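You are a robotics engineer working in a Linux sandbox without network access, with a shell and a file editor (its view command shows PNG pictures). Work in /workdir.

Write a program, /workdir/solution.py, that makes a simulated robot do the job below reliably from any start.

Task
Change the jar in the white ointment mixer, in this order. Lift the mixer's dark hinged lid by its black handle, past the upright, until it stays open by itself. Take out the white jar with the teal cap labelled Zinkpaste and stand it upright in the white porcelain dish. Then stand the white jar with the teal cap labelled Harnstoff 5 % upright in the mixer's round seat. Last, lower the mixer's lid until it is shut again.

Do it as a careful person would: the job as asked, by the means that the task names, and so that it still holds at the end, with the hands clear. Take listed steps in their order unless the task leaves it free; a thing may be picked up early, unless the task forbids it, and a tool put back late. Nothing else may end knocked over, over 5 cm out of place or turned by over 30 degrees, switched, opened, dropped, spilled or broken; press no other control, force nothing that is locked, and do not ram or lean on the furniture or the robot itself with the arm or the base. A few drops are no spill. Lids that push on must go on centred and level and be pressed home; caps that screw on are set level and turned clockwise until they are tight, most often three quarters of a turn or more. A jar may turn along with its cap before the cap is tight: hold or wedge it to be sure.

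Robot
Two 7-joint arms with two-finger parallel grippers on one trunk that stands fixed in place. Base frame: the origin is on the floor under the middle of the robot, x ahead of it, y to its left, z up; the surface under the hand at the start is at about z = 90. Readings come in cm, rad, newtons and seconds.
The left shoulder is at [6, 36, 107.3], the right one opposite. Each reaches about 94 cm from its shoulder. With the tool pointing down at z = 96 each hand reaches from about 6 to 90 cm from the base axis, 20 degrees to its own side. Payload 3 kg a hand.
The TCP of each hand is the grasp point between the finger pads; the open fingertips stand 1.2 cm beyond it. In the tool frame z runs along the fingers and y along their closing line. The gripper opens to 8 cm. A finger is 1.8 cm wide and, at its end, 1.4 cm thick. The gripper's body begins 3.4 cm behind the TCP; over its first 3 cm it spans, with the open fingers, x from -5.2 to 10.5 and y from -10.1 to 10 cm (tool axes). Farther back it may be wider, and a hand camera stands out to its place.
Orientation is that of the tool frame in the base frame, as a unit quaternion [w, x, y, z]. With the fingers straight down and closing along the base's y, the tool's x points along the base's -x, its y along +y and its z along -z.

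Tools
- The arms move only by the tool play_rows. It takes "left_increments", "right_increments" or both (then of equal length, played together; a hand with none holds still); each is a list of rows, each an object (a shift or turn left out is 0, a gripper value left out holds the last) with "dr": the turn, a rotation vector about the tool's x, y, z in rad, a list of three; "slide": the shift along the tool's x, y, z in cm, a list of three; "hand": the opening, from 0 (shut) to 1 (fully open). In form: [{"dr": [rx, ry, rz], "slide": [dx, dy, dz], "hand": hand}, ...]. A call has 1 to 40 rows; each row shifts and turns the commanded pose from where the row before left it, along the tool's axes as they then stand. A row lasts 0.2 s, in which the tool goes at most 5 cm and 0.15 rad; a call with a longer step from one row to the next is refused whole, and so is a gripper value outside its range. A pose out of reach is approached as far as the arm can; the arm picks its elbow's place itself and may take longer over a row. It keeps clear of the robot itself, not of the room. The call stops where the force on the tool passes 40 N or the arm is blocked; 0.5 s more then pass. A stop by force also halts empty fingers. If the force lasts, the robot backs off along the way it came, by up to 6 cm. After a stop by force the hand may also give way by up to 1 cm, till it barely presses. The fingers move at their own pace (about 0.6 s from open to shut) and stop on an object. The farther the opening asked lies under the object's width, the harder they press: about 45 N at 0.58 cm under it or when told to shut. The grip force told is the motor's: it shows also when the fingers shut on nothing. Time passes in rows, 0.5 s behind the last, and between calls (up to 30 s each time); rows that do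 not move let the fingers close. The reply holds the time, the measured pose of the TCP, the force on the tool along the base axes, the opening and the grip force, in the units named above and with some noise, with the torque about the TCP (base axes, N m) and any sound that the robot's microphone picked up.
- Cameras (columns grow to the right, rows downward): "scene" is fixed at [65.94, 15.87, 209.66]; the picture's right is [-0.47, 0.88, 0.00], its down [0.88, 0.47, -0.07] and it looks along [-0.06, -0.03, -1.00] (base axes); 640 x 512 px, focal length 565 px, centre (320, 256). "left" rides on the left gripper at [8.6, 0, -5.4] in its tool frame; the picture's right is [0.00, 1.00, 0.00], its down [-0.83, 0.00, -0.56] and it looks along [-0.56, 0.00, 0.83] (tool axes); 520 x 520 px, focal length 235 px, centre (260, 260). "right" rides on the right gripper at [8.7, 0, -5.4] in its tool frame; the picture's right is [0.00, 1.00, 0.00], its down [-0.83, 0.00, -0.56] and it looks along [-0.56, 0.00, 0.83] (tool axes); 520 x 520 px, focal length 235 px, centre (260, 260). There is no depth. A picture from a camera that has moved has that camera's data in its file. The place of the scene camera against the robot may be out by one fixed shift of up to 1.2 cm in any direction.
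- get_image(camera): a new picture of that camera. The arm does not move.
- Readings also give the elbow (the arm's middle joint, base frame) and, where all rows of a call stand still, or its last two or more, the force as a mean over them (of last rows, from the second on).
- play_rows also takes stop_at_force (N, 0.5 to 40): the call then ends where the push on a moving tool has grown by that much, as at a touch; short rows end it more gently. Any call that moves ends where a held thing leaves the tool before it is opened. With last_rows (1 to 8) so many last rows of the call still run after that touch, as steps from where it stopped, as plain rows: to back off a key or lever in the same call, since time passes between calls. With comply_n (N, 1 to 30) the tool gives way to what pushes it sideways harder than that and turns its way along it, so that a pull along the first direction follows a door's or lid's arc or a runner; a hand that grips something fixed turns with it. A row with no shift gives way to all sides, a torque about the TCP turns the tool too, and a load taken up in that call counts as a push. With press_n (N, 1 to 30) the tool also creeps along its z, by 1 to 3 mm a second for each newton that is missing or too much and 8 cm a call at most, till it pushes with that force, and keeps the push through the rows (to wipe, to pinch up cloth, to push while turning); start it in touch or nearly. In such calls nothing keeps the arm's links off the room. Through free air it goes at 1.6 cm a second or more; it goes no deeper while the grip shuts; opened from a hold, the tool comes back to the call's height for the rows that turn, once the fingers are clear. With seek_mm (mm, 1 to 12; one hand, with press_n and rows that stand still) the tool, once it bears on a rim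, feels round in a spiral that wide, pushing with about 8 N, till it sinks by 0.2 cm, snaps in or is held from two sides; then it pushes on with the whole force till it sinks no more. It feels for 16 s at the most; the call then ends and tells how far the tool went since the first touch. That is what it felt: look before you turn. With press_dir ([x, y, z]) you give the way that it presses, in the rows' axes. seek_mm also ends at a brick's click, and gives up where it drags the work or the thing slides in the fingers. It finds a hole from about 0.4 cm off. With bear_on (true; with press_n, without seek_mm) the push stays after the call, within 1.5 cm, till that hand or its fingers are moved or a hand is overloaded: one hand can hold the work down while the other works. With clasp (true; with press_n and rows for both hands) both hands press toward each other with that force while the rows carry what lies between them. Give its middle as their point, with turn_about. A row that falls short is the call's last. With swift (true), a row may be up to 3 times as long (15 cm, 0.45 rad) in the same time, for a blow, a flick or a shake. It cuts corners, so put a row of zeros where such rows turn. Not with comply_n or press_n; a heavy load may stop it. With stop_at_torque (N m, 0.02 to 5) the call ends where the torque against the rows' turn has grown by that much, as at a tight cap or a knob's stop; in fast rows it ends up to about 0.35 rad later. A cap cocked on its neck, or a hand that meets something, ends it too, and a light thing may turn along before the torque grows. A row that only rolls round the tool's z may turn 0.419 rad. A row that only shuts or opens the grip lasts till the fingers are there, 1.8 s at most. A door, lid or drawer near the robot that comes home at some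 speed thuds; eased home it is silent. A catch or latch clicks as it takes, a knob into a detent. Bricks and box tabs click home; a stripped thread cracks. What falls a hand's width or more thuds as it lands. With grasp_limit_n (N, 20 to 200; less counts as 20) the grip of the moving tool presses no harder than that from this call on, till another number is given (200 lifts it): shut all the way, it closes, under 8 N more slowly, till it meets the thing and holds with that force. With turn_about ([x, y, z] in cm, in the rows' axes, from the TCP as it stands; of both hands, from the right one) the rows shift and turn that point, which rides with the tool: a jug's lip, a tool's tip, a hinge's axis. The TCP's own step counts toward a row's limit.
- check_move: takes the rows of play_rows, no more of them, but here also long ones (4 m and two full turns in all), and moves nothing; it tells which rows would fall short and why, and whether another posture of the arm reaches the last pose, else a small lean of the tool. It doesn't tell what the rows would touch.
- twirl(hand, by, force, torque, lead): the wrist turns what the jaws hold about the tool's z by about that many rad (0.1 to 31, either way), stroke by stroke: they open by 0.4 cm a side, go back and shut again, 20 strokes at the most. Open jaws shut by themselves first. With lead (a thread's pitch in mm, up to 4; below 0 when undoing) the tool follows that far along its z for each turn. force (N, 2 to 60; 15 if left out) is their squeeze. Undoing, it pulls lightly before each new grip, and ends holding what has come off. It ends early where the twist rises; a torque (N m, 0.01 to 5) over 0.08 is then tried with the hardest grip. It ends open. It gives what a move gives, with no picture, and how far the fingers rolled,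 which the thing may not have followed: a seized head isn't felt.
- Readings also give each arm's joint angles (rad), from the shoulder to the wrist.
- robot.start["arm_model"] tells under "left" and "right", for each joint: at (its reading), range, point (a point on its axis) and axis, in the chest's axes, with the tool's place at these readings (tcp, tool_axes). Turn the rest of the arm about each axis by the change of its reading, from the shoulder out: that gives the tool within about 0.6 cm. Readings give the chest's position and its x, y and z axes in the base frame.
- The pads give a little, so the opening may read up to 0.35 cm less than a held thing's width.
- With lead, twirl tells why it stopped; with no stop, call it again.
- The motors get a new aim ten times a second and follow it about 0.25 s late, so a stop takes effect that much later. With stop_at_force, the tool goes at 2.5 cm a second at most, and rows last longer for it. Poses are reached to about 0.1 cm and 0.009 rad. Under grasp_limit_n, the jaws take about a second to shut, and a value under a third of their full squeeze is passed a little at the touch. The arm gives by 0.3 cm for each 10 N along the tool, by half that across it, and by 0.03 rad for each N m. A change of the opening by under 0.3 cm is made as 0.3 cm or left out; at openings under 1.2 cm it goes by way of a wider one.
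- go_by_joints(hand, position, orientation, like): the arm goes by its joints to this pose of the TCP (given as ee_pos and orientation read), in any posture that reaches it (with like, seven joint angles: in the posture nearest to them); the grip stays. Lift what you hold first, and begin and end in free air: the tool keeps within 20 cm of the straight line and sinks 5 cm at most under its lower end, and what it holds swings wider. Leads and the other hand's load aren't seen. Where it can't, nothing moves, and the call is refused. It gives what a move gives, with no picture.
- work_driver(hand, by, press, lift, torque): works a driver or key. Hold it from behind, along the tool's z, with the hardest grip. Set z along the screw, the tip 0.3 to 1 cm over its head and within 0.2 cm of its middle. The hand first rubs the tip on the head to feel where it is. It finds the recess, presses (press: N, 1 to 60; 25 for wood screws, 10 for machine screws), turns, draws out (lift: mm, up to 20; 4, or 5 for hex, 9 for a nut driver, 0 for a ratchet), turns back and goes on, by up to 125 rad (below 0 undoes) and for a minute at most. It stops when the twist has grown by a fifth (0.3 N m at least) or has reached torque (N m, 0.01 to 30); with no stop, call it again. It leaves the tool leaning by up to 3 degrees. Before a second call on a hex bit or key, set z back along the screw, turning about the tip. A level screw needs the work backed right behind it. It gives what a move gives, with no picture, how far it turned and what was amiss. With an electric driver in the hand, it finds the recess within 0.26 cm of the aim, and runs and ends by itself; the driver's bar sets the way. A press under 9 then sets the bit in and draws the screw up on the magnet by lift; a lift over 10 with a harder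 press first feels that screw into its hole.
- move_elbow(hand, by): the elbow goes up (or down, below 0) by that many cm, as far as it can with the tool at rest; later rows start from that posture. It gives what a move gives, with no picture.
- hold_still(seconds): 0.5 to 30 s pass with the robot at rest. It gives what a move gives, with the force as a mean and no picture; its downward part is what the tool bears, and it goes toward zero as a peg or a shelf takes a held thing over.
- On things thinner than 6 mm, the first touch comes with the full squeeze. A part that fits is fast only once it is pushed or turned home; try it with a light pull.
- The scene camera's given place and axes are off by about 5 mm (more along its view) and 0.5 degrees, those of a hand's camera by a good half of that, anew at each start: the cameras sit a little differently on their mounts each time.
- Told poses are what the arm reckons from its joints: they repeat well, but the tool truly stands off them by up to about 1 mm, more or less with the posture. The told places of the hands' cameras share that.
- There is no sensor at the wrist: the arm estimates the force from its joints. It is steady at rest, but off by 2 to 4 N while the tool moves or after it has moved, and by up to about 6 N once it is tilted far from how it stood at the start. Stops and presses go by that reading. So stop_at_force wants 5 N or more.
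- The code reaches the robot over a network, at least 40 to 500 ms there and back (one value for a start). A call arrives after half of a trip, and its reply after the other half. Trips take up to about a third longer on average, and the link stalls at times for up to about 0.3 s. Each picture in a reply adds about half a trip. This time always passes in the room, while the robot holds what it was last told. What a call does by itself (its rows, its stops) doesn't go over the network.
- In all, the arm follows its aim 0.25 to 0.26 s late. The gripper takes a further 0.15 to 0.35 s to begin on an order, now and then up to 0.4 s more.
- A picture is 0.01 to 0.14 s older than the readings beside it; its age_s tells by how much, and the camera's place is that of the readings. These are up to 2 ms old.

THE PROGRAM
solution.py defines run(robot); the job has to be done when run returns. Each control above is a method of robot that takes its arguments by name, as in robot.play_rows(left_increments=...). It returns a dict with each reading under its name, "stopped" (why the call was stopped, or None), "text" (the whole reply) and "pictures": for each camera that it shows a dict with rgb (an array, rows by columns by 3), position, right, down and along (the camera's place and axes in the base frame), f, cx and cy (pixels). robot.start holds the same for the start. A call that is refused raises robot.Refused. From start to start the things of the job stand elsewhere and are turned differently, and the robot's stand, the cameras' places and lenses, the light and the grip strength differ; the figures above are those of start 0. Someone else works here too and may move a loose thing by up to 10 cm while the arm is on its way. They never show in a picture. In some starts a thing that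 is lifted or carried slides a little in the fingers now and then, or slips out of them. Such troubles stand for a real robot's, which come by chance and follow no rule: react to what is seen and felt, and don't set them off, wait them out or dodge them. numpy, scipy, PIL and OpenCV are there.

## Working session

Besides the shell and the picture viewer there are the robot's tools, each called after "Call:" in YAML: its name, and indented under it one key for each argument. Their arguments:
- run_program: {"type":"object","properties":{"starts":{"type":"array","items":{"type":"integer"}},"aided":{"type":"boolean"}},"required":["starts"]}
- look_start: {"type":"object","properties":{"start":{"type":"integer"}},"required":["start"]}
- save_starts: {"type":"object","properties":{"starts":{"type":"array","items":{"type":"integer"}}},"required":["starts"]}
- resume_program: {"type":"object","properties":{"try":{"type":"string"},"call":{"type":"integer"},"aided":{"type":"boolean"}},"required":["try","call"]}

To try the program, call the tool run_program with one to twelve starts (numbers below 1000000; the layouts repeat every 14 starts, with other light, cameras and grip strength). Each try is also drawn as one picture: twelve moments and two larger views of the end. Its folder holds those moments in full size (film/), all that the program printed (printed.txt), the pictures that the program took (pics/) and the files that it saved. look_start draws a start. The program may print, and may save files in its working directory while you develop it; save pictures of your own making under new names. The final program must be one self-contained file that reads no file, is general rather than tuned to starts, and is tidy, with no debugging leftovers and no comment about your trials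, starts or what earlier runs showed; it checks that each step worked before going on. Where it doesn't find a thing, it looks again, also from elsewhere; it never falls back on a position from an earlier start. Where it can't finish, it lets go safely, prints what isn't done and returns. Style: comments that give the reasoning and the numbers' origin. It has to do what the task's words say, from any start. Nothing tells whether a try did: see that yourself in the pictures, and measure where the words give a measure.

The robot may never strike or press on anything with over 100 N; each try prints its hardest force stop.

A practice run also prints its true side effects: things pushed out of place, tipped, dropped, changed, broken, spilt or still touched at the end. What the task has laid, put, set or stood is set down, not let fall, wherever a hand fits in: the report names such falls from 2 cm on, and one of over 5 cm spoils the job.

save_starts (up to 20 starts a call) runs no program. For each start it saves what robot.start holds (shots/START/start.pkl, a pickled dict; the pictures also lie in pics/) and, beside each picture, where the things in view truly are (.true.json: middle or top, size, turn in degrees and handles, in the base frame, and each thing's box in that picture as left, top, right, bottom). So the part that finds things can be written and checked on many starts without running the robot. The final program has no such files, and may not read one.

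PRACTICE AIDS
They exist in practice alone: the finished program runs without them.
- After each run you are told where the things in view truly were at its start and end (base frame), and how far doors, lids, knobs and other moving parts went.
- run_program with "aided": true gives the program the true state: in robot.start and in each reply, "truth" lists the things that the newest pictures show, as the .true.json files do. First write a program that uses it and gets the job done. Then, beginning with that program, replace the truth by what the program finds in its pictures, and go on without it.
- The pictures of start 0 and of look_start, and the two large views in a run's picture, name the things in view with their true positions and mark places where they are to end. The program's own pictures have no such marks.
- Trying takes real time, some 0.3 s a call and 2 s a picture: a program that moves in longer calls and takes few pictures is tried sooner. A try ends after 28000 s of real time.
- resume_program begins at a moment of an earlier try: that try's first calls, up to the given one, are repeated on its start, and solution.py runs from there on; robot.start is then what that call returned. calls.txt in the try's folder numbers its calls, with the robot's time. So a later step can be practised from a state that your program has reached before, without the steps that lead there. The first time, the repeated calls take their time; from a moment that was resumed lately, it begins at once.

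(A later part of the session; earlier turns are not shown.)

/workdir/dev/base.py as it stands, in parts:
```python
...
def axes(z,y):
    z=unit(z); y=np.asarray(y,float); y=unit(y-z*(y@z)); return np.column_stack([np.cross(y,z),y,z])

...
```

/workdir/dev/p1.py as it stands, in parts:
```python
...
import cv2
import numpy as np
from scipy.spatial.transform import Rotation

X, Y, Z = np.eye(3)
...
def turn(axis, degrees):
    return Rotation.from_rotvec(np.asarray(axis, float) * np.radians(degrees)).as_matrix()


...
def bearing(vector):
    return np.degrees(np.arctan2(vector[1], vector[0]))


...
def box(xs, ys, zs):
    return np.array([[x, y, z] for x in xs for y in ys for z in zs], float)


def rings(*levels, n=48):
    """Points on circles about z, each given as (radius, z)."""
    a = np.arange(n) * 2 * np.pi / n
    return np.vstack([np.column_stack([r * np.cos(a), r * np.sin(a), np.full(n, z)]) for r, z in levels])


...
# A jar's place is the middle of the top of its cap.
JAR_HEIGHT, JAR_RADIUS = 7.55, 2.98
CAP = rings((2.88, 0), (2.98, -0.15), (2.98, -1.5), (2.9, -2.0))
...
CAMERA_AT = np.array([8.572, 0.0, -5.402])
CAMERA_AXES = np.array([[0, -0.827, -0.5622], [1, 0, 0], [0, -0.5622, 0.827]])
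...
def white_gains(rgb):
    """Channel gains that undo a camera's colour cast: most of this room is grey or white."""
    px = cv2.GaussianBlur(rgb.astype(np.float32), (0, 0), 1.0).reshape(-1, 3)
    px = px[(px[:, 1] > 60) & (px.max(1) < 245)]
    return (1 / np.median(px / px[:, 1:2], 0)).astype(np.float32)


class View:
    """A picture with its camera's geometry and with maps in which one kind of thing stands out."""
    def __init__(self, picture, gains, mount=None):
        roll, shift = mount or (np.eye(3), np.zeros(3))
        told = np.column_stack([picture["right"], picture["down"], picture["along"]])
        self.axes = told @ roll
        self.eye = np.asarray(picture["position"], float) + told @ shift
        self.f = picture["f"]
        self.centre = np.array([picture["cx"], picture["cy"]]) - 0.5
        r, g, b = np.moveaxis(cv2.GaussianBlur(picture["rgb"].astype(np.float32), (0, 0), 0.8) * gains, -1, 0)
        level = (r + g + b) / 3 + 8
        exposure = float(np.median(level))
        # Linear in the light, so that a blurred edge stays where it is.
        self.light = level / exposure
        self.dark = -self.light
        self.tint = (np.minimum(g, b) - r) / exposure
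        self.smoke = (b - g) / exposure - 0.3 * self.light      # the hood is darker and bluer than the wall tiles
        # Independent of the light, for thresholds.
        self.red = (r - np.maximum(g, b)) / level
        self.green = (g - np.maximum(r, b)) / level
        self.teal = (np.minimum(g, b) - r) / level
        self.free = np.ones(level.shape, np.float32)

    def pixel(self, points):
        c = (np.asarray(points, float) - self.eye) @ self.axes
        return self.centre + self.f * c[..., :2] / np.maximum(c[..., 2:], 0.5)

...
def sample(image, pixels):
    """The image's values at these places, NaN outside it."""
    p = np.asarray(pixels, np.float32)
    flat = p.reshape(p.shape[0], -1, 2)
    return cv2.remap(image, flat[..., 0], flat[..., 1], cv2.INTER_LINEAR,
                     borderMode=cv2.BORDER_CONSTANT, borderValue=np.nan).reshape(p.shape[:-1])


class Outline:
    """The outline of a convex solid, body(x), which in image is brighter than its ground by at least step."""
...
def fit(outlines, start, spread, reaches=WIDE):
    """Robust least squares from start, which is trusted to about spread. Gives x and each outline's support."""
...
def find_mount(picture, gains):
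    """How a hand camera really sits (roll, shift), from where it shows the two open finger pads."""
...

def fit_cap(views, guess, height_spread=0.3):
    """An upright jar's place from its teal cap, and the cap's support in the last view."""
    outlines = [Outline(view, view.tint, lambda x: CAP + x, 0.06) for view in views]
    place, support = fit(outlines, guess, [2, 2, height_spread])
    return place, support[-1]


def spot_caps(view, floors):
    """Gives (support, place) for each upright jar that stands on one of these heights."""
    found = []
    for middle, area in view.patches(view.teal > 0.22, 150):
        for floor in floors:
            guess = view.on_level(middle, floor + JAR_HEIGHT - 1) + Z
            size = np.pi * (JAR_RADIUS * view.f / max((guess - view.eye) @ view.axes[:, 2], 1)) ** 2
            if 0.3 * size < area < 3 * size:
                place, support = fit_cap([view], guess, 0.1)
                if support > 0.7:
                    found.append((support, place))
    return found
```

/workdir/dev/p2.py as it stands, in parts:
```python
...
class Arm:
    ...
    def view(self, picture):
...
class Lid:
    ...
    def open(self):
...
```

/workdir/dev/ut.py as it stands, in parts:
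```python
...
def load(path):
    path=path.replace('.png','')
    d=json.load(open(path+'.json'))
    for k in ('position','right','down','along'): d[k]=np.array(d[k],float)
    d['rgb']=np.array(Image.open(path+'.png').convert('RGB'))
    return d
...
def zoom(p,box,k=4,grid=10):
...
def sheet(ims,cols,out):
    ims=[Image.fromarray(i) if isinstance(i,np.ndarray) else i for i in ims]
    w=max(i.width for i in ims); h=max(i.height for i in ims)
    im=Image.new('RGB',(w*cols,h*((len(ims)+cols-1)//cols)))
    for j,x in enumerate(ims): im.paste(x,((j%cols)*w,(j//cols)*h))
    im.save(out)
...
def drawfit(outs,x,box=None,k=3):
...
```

View /workdir/runs/014_start54/film.png

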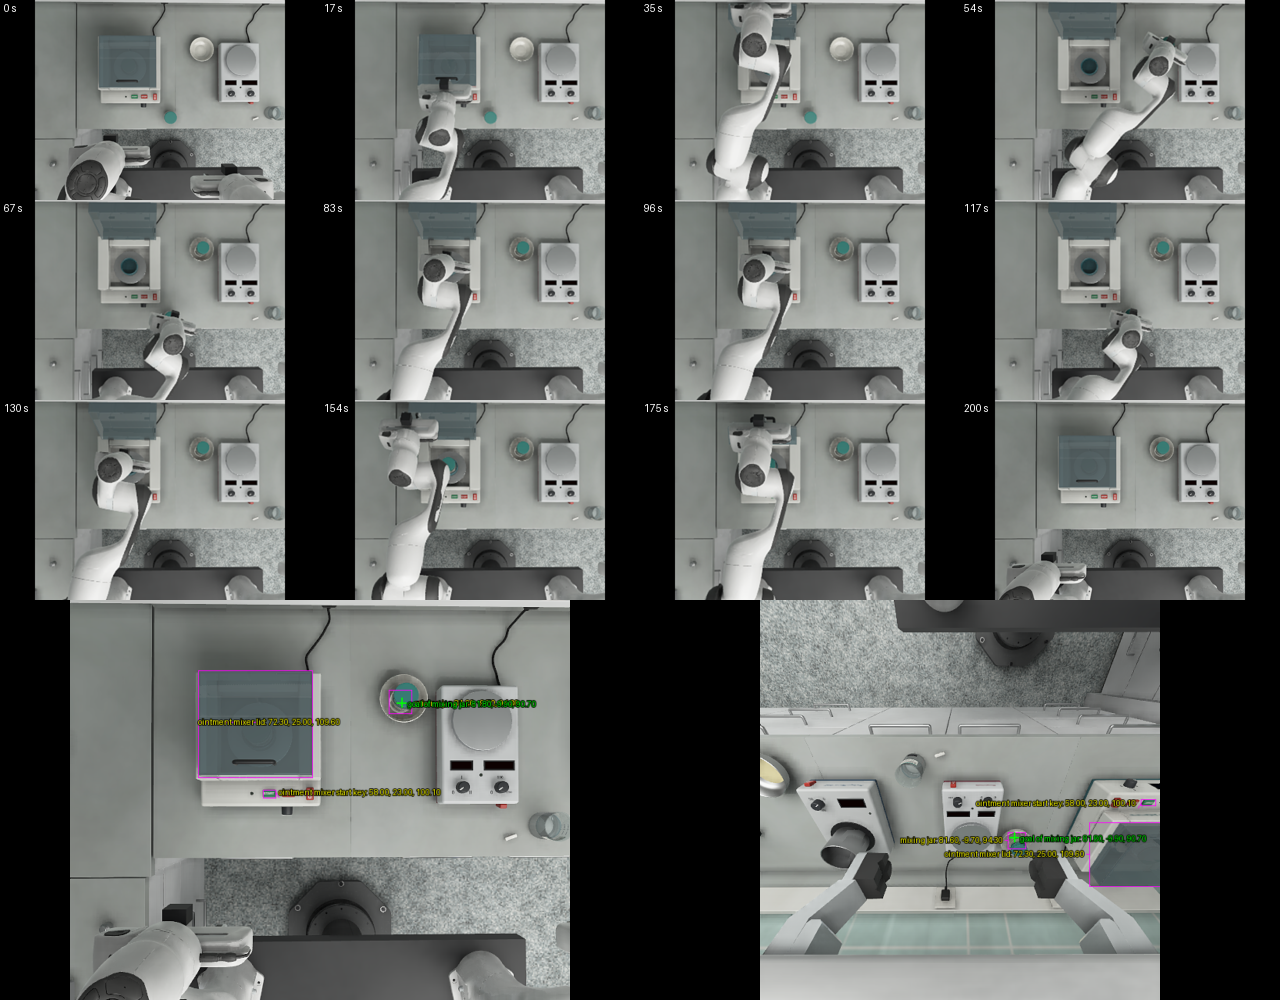

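```bash
cd /workdir; grep look_with runs/014_start54/log.txt | head -8;  grep look_with runs/014_start57/log.txt | head -8; cd dev; cat > t2.py <<'EOF'
import sys; sys.path.insert(0,'/workdir/dev')
from ut import *
import p1
from p1 import *
np.set_printoptions(precision=2,suppress=True,linewidth=200)
def toolpose(p):
    R=np.column_stack([p['right'],p['down'],p['along']])@CAMERA_AXES.T
    u,_,v=np.linalg.svd(R); R=u@v
    return p['position']-R@CAMERA_AT,R
def views(run,cam='left'):
    fs=sorted(glob.glob(f'/workdir/runs/{run}/pics/*_{cam}.png')); p=load(fs[0]); g=white_gains(p['rgb']); m=find_mount(p,g)
    V={}
    for f in fs:
        p=load(f); v=View(p,g,m); v.rgb=p['rgb']; v.tcp,v.tool=toolpose(p); V[int(f.split('/')[-1][:3])]=v
    return V
if __name__=='__main__':
    V=views('014_start54')
    print({k:np.round(v.tcp[2],1) for k,v in V.items()})
    K=list(V)
    sheet([zoom(V[K[i]].rgb,(130,120,390,440),2,0) for i in (7,8,9,10,16,17,18,19)],4,'/workdir/pics/a.png')
EOF
python3 t2.py
```

```text
look_with_jar (left) -> . ('[-0.47  0.01  0.72]', '[-0.57 -0.01 -0.82]')
look_with_jar (left) -> . ('[-0.46  0.    0.84]', '[-0.57 -0.01 -0.82]')
look_with_jar (left) -> . ('[-0.51  0.    0.8 ]', '[-0.57 -0.01 -0.82]')
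look_with_jar (left) -> . ('[ 0.37 -0.   -0.57]', '[-0.26  0.   -0.97]')
look_with_jar (left) -> . ('[ 0.47  0.03 -0.6 ]', '[-0.26  0.   -0.97]')
look_with_jar (left) -> . ('[ 0.46  0.06 -0.64]', '[-0.26  0.   -0.97]')
look_with_jar (left) -> . ('[ 0.49  0.06 -0.64]', '[-0.26  0.   -0.97]')
look_with_jar (left) -> . ('[ 0.48  0.03 -0.6 ]', '[-0.26  0.   -0.97]')
look_with_jar (left) -> . ('[-0.57  0.03 -0.69]', '[-0.45  0.   -0.89]')
look_with_jar (left) -> . ('[-0.33  0.02 -1.42]', '[-0.26  0.   -0.97]')
look_with_jar (left) -> . ('[ 0.51  0.02 -0.42]', '[-0.26  0.   -0.97]')
look_with_jar (left) -> . ('[-0.59  0.03 -0.64]', '[-0.46  0.   -0.89]')
look_with_jar (left) -> . ('[-0.85  0.05 -0.62]', '[-0.46  0.   -0.89]')
look_with_jar (left) -> . ('[-0.9   0.05 -0.39]', '[-0.46  0.   -0.89]')
look_with_jar (left) -> . ('[-1.04  0.06 -0.25]', '[-0.46  0.   -0.89]')
look_with_jar (left) -> . ('[-1.14  0.07 -0.13]', '[-0.46  0.   -0.89]')
{0: np.float64(142.0), 3: np.float64(129.4), 6: np.float64(121.8), 8: np.float64(118.0), 10: np.float64(132.5), 22: np.float64(132.4), 25: np.float64(116.6), 27: np.float64(111.7), 30: np.float64(107.7), 34: np.float64(105.5), 36: np.float64(103.0), 39: np.float64(97.9), 42: np.float64(106.9), 43: np.float64(106.9), 46: np.float64(105.2), 48: np.float64(99.7), 50: np.float64(95.8), 55: np.float64(116.6), 57: np.float64(113.3), 61: np.float64(110.3), 63: np.float64(117.7), 65: np.float64(113.2), 69: np.float64(110.3), 71: np.float64(117.7), 73: np.float64(113.2), 77: np.float64(110.3), 79: np.float64(117.7), 81: np.float64(113.3), 85: np.float64(110.3), 88: np.float64(106.1), 90: np.float64(101.6), 92: np.float64(96.4), 96: np.float64(105.4), 97: np.float64(105.4), 99: np.float64(105.0), 101: np.float64(99.7), 104: np.float64(96.0), 108: np.float64(116.7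), 110: np.float64(112.9), 113: np.float64(110.1), 116: np.float64(117.2), 118: np.float64(112.8), 121: np.float64(108.1), 125: np.float64(117.0), 127: np.float64(132.4), 138: np.float64(132.4), 150: np.float64(132.4)}
```

View /workdir/pics/a.png

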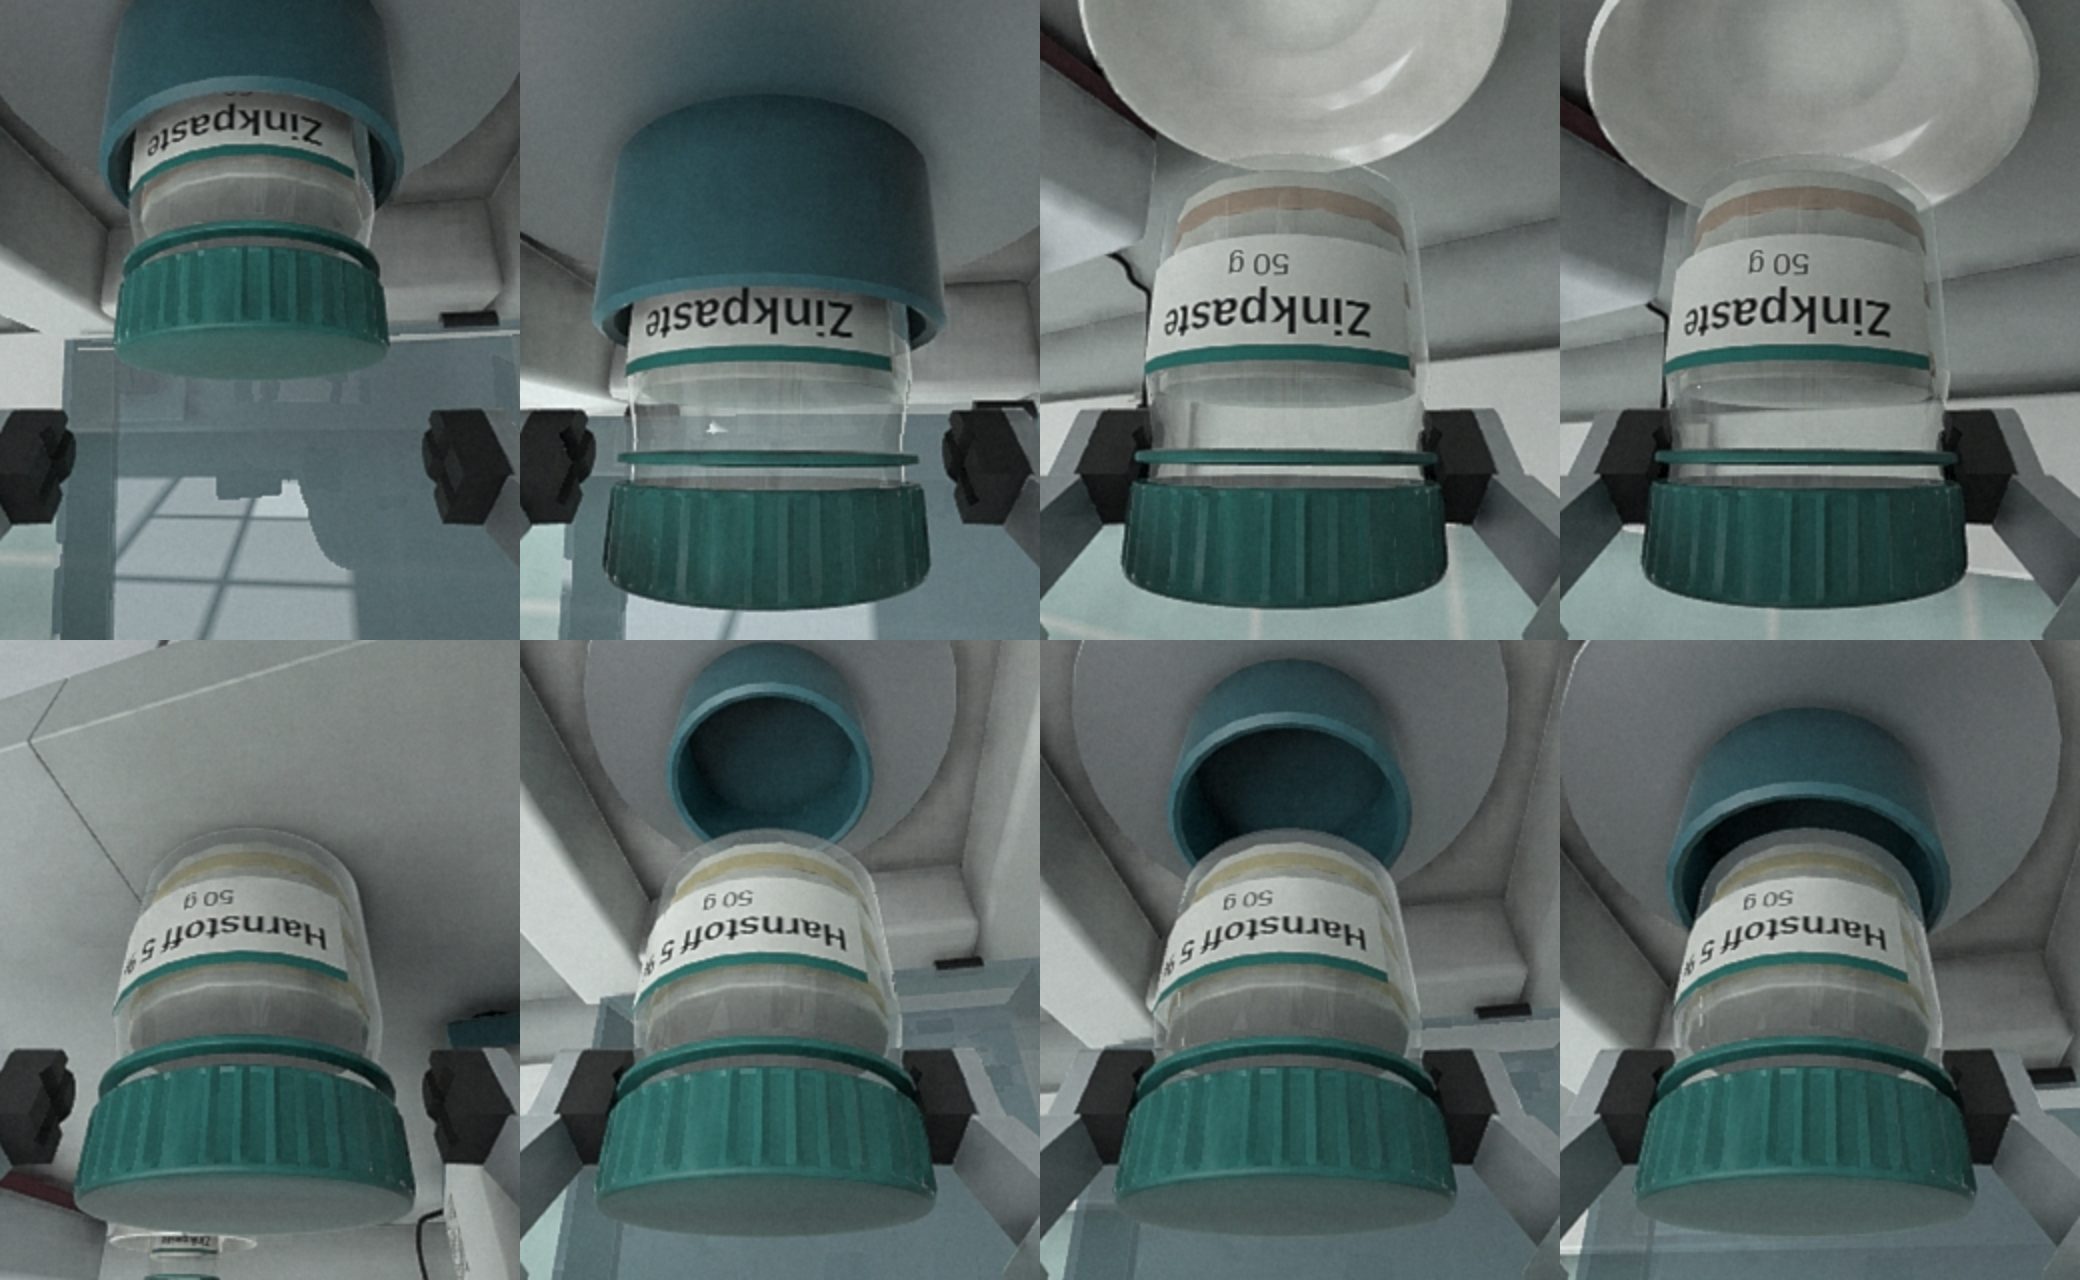

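```bash
cd /workdir/dev; python3 - <<'EOF'
s=open('p1.py').read()
s=s.replace('''        self.teal = (np.minimum(g, b) - r) / level
''','''        self.teal = (np.minimum(g, b) - r) / level
        self.jade = (2 * g - r - b) / level
''')
open('p1.py','w').write(s)
EOF
cat > t3.py <<'EOF'
from t2 import *
for run,items in (('014_start54',[((25,27,30),[71.5,25,109.3]),((46,48,50),[48,6,97.55]),((43,),[81.6,-9.7,98.25]),((3,6),[48,6,97.55])]),('009_start12',[((30,32,35),[71.5,25,109.3]),((57,59,63),[48,6,97.55])])):
    V=views(run)
    for ks,c in items:
        for k in ks:
            v=V[k]; out=[]
            for nm,st in (('tint',.06),('teal',.1),('jade',.1)):
                o=[Outline(v,getattr(v,nm),lambda x:CAP+x,st)]
                x,q=fit(o,np.array(c)+[.2,.2,.1],[2,2,.5]); out.append('%s %s %.2f'%(nm,x-c,q[0]))
            print(run[-2:],k,' | '.join(out))
# size of the cap in jade
V=views('014_start54')
for ks,c in (((25,27,30),[71.5,25,109.3]),((46,48,50),[48,6,97.55])):
    o=[Outline(V[k],V[k].jade,lambda x:rings((x[3]-.1,0),(x[3],-.15),(x[3],-1.5),(x[5],-x[4]))+x[:3],0.1) for k in ks]
    print(fit(o,c+[3,2,2.9],[1,1,1,.1,.3,.1]))
EOF
python3 t3.py
```

```text
54 25 tint [-0.03  0.05  0.1 ] 0.99 | teal [0.05 0.03 0.03] 1.00 | jade [0.05 0.03 0.03] 0.99
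54 27 tint [0.06 0.03 0.03] 0.68 | teal [ 0.13  0.01 -0.  ] 0.61 | jade [ 0.15  0.   -0.02] 0.93
54 30 tint [0.17 0.01 0.05] 0.60 | teal [0.2  0.06 0.04] 0.80 | jade [0.2  0.05 0.04] 0.87
54 46 tint [-0.01 -0.01  0.05] 1.00 | teal [ 0.07 -0.02 -0.04] 1.00 | jade [ 0.07 -0.02 -0.03] 1.00
54 48 tint [-0.07  0.04 -0.11] 0.98 | teal [ 0.01  0.01 -0.17] 1.00 | jade [ 0.01  0.   -0.17] 1.00
54 50 tint [0.01 0.01 0.  ] 0.56 | teal [ 0.05 -0.   -0.01] 0.57 | jade [ 0.05 -0.   -0.01] 0.56
54 43 tint [0.05 0.1  0.05] 1.00 | teal [ 0.12  0.05 -0.02] 1.00 | jade [ 0.11  0.05 -0.01] 1.00
54 3 tint [ 0.09 -0.07 -0.22] 1.00 | teal [ 0.1  -0.09 -0.35] 1.00 | jade [ 0.1  -0.01 -0.2 ] 1.00
54 6 tint [0.07 0.12 0.15] 0.94 | teal [0.05 0.05 0.02] 1.00 | jade [0.05 0.05 0.02] 1.00
12 30 tint [ 0.   -0.01  0.04] 0.98 | teal [ 0.09  0.01 -0.07] 0.95 | jade [ 0.08  0.   -0.05] 0.97
12 32 tint [-0.08  0.01  0.07] 0.99 | teal [ 0.12 -0.05  0.01] 0.93 | jade [ 0.14 -0.05 -0.01] 1.00
12 35 tint [0.15 0.01 0.  ] 0.49 | teal [0.18 0.   0.  ] 0.78 | jade [ 0.17 -0.05 -0.  ] 0.89
12 57 tint [-0.03  0.   -0.01] 1.00 | teal [ 0.02  0.01 -0.09] 1.00 | jade [ 0.01  0.01 -0.07] 1.00
12 59 tint [-0.09  0.03  0.02] 0.51 | teal [-0.05  0.03  0.  ] 0.53 | jade [-0.05  0.03  0.  ] 0.55
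12 63 tint [ 1.74 -0.08  0.16] 0.11 | teal [1.74 0.08 0.16] 0.08 | jade [0.2 0.2 0.1] 0.00
(array([ 71.57,  25.02, 109.3 ,   2.99,   1.96,   2.92]), array([0.98, 0.9 , 0.89]))
(array([48.17,  5.96, 97.31,  3.02,  1.79,  2.98]), array([1.  , 0.76, 0.57]))
```

```bash
cd /workdir/dev; cat > t4.py <<'EOF'
from t2 import *
ims=[]
for run,ks,c in (('014_start54',(48,50),[48,6,97.55]),('009_start12',(59,),[48,6,97.55]),('014_start54',(30,),[71.5,25,109.3])):
    V=views(run)
    for k in ks:
        v=V[k]; o=[Outline(v,v.jade,lambda x:CAP+x,.1)]
        x,q=fit(o,np.array(c)+[.2,.2,.1],[2,2,.5]); ims.append(drawfit(o,x)); print(v.tcp)
sheet(ims,4,'/workdir/pics/a.png')
EOF
python3 t4.py
```

```text
Traceback (most recent call last):
  File "/workdir/dev/t4.py", line 7, in <module>
    x,q=fit(o,np.array(c)+[.2,.2,.1],[2,2,.5]); ims.append(drawfit(o,x)); print(v.tcp)
                                                           ~~~~~~~^^^^^
  File "/workdir/dev/ut.py", line 54, in drawfit
    px=v.pixel(o.body(x)); m=px[o.i]*(1-o.t)+px[o.j]*o.t; r=o.residual(x)
                                        ^^^
AttributeError: 'Outline' object has no attribute 't'
```

View /workdir/pics/a.png

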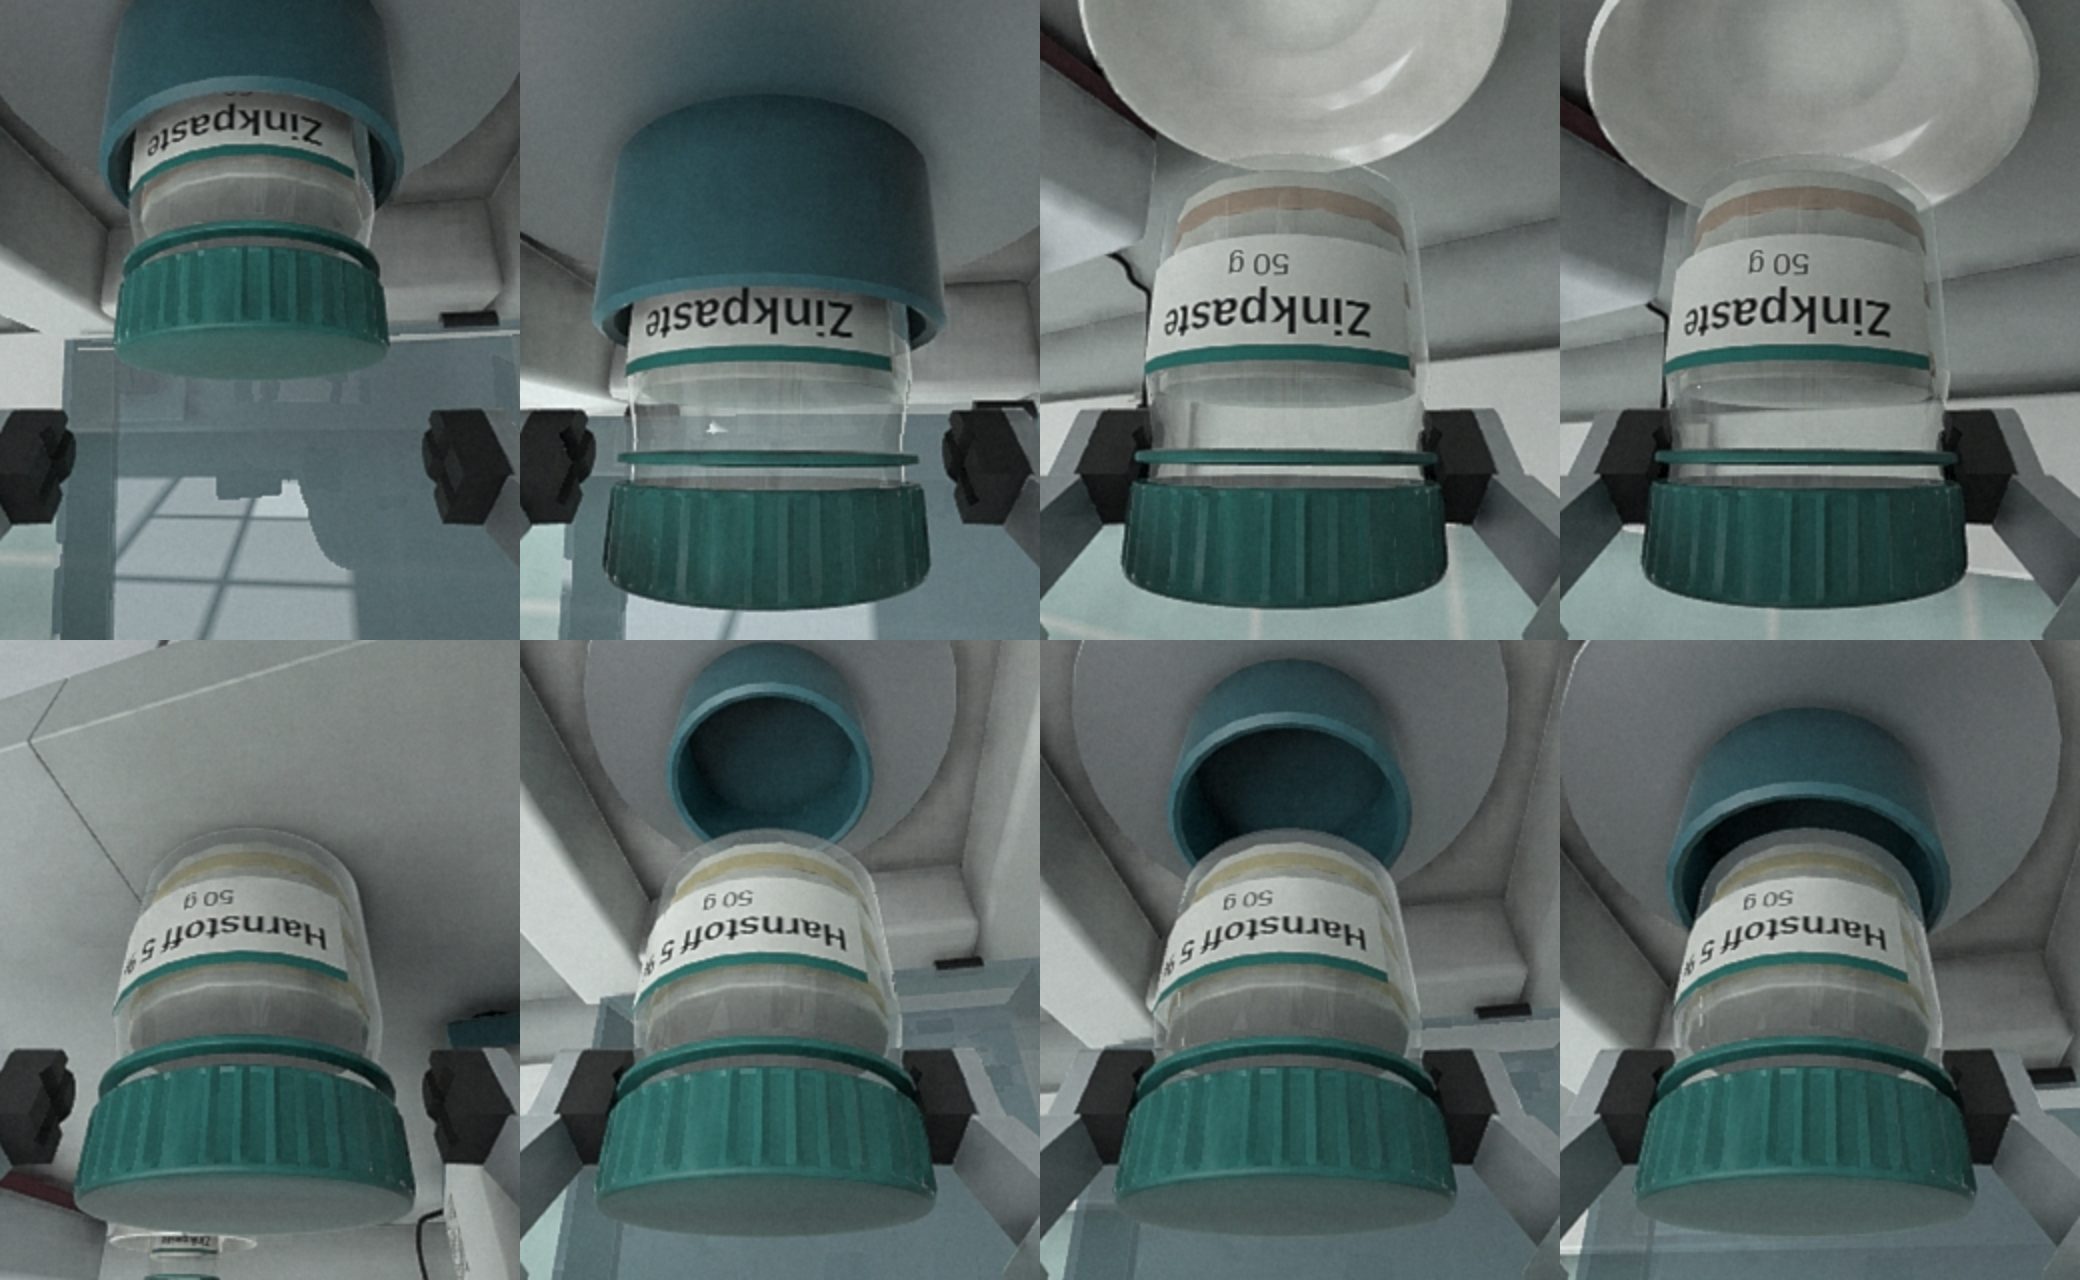

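```bash
cd /workdir/dev; sed -i 's/px=v.pixel(o.body(x)); m=px\[o.i\]\*(1-o.t)+px\[o.j\]\*o.t;/m=o.points(x);/' ut.py; python3 t4.py && python3 -c "
from PIL import Image
i=Image.open('/workdir/pics/a.png'); i.resize((1400,int(1400*i.height/i.width))).save('/workdir/pics/a.png')"
```

```text
[47.94  6.07 99.71]
[48.05  6.   95.84]
[47.92  6.   95.19]
[ 71.53  25.02 107.73]
```

View /workdir/pics/a.png

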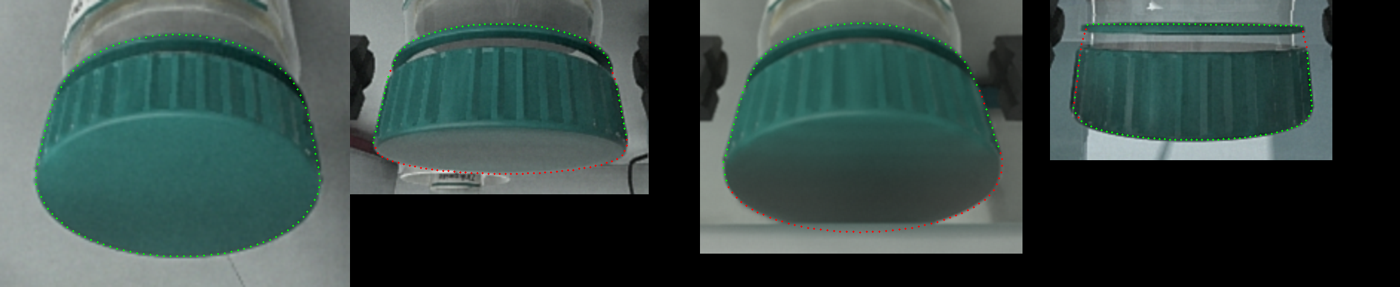

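```bash
cd /workdir/dev; python3 - <<'EOF'
s=open('p1.py').read()
s=s.replace("import numpy as np\n","import numpy as np\nfrom scipy.optimize import minimize\n")
s=s.replace('''        self.teal = (np.minimum(g, b) - r) / level
        self.jade = (2 * g - r - b) / level
''','''        self.teal = (np.minimum(g, b) - r) / level
        self.jade = (2 * g - r - b) / level                     # tells a cap from the bluer seat and hood
''')
s=s.replace('''def fit_cap(views, guess, height_spread=0.3):''','''def fit_cap(views, guess, height_spread=0.1):''')
s=s.replace('''Outline(view, view.tint, lambda x: CAP + x, 0.06)''','''Outline(view, view.jade, lambda x: CAP + x, 0.1)''')
s=s.replace("fit_cap([view], guess, 0.1)","fit_cap([view], guess)")
s=s.replace("JAR_HEIGHT, JAR_RADIUS = 7.55, 2.98","JAR_HEIGHT, JAR_RADIUS = 7.53, 2.98")
s+='''

class Load:
    """A jar in the fingers: its place (top) and its axes (upright) in tool axes.

    The camera rides with the hand, so the ribs, ring and print on the jar's near side stay put in the picture
    unless the jar slides. Between two flat pads it can only shift along them and swing about the closing line.
    """

    def __init__(self, arm, jar, view):
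        round_it = np.radians(bearing(view.eye - jar) + np.linspace(-55, 55, 45))
        # The cap with its ring, and the top of the label; the neck between them is clear and shows the room.
        levels = [(JAR_RADIUS, d) for d in np.arange(0.1, 2.15, 0.05)] + [(2.88, d) for d in np.arange(3, 4.3, 0.05)]
        skin = np.array([[r * np.cos(a), r * np.sin(a), -d] for r, d in levels for a in round_it])
        self.skin = (jar + skin - arm.position) @ arm.axes
        self.top = self.first_top = (jar - arm.position) @ arm.axes
        self.upright = self.first_upright = arm.axes.T
        self.slide = np.zeros(3)        # toward the camera, down, and the swing in tens of degrees
        self.pattern = self.read(arm, view, self.slide)

    def moved(self, points, slide):
        middle, up = self.skin.mean(0), self.first_upright[:, 2]
        return (points - middle) @ turn(Y, 10 * slide[2]).T + middle + slide[0] * np.cross(up, Y) - slide[1] * up

    def read(self, arm, view, slide):
        """Brightness and colour of the skin, each brought to mean 0 and length 1."""
        px = view.pixel(arm.position + self.moved(self.skin, slide) @ arm.axes.T)
        values = np.nan_to_num([np.log(sample(view.light, px)), sample(view.jade, px)])
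        values -= values.mean(1, keepdims=True)
        return values / (np.linalg.norm(values, axis=1, keepdims=True) + 1e-9)

    def follow(self, arm, view):
        """Bring top and upright up to date. They stay as they are if the pattern is not to be found."""
        def mismatch(slide):
            return 1 - np.sum(self.read(arm, view, slide) * self.pattern) / 2

        def settle(start):
            simplex = start + np.vstack([np.zeros(3), np.diag([0.2, 0.08, 0.3])])
            return minimize(mismatch, start, method="Nelder-Mead",
                            options={"initial_simplex": simplex, "xatol": 0.01, "fatol": 1e-3})

        best = settle(self.slide)
        if best.fun > 0.12:
            grid = box([-0.8, 0, 0.8], np.arange(-1.5, 3, 0.12), np.arange(-3, 3.1, 1))
            best = min([best] + [settle(s) for s in sorted(grid, key=mismatch)[:4]], key=lambda r: r.fun)
        if best.fun < 0.35:
            self.slide = best.x
            self.top = self.moved(self.first_top, best.x)
            self.upright = turn(Y, 10 * best.x[2]) @ self.first_upright
        return best.fun
'''
open('p1.py','w').write(s)
EOF
cat > t5.py <<'EOF'
from t2 import *
import time
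class A: pass
def arm(v): a=A(); a.position,a.axes=v.tcp,v.tool; return a
for run,k0,c,ks in (('014_start54',30,[71.5,25,109.3],(34,36,39)),('014_start54',50,[48,6,97.53],(55,57,61,63,85,88,92)),('014_start54',104,[49.25,5.71,97.53],(108,110,113,116,118,121)),('009_start12',35,[71.5,25,109.3],(39,43,45,48)),('009_start12',63,[48,6,97.53],(67,70,73))):
    V=views(run); L=Load(arm(V[k0]),np.array(c,float),V[k0])
    for k in ks:
        t=time.time(); f=L.follow(arm(V[k]),V[k]); b=L.top-JAR_HEIGHT*L.upright[:,2]-(L.first_top-JAR_HEIGHT*L.first_upright[:,2])
        print(run[-2:],k,L.slide,'mis %.2f'%f,'bottom shift',V[k].tool@b,'%.2fs'%(time.time()-t))
EOF
python3 t5.py
```

```text
54 34 [-0.15  0.03  0.13] mis 0.10 bottom shift [ 0.02 -0.01 -0.09] 0.02s
54 36 [-0.22  0.04  0.25] mis 0.10 bottom shift [-0.02  0.01 -0.14] 0.02s
54 39 [-0.22  0.04  0.28] mis 0.10 bottom shift [-0.04  0.02 -0.15] 0.02s
54 55 [-0.13  0.05  0.14] mis 0.03 bottom shift [-0.    0.   -0.11] 0.02s
54 57 [-0.15  0.06  0.16] mis 0.02 bottom shift [-0.    0.   -0.13] 0.02s
54 61 [-0.1   0.04  0.12] mis 0.02 bottom shift [-0.01  0.   -0.09] 0.03s
54 63 [-0.12  0.05  0.12] mis 0.03 bottom shift [ 0.   0.  -0.1] 0.02s
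54 85 [-0.09  0.03  0.1 ] mis 0.02 bottom shift [-0.01  0.   -0.08] 0.02s
54 88 [-0.11  0.04  0.12] mis 0.02 bottom shift [-0.01  0.   -0.09] 0.02s
54 92 [-0.09  0.04  0.1 ] mis 0.02 bottom shift [-0.01  0.   -0.08] 0.02s
54 108 [-0.28  0.15  0.23] mis 0.03 bottom shift [ 0.06 -0.01 -0.25] 0.03s
54 110 [-0.27  0.15  0.23] mis 0.04 bottom shift [ 0.1  -0.02 -0.23] 0.02s
54 113 [-0.29  0.16  0.27] mis 0.04 bottom shift [ 0.1  -0.02 -0.25] 0.02s
54 116 [-0.27  0.15  0.23] mis 0.04 bottom shift [ 0.1  -0.02 -0.23] 0.02s
54 118 [-0.3   0.16  0.26] mis 0.04 bottom shift [ 0.11 -0.02 -0.25] 0.02s
54 121 [-0.29  0.16  0.22] mis 0.06 bottom shift [ 0.13 -0.02 -0.23] 0.02s
12 39 [-0.14  0.01  0.12] mis 0.05 bottom shift [ 0.03 -0.01 -0.06] 0.02s
12 43 [-0.1  -0.    0.08] mis 0.05 bottom shift [ 0.02 -0.01 -0.03] 0.02s
12 45 [-0.1  -0.    0.08] mis 0.05 bottom shift [ 0.02 -0.01 -0.03] 0.02s
12 48 [-0.08 -0.01  0.09] mis 0.06 bottom shift [-0.    0.   -0.03] 0.02s
12 67 [0. 0. 0.] mis 0.47 bottom shift [0. 0. 0.] 0.47s
12 70 [0. 0. 0.] mis 0.59 bottom shift [0. 0. 0.] 0.50s
12 73 [0. 0. 0.] mis 0.53 bottom shift [0. 0. 0.] 0.53s
```

```bash
cd /workdir/dev; python3 - <<'EOF'
from t2 import *
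V=views('009_start12'); print([(k,V[k].tcp) for k in (59,63,67,70)])
sheet([zoom(V[k].rgb,(130,120,390,470),1,0) for k in (59,63,67,70,73)],5,'/workdir/pics/a.png')
EOF
```

```text
[(59, array([47.92,  6.  , 95.19])), (63, array([ 48.06,   5.96, 113.57])), (67, array([ 71.48,  24.92, 113.65])), (70, array([ 71.49,  25.17, 107.27]))]
```

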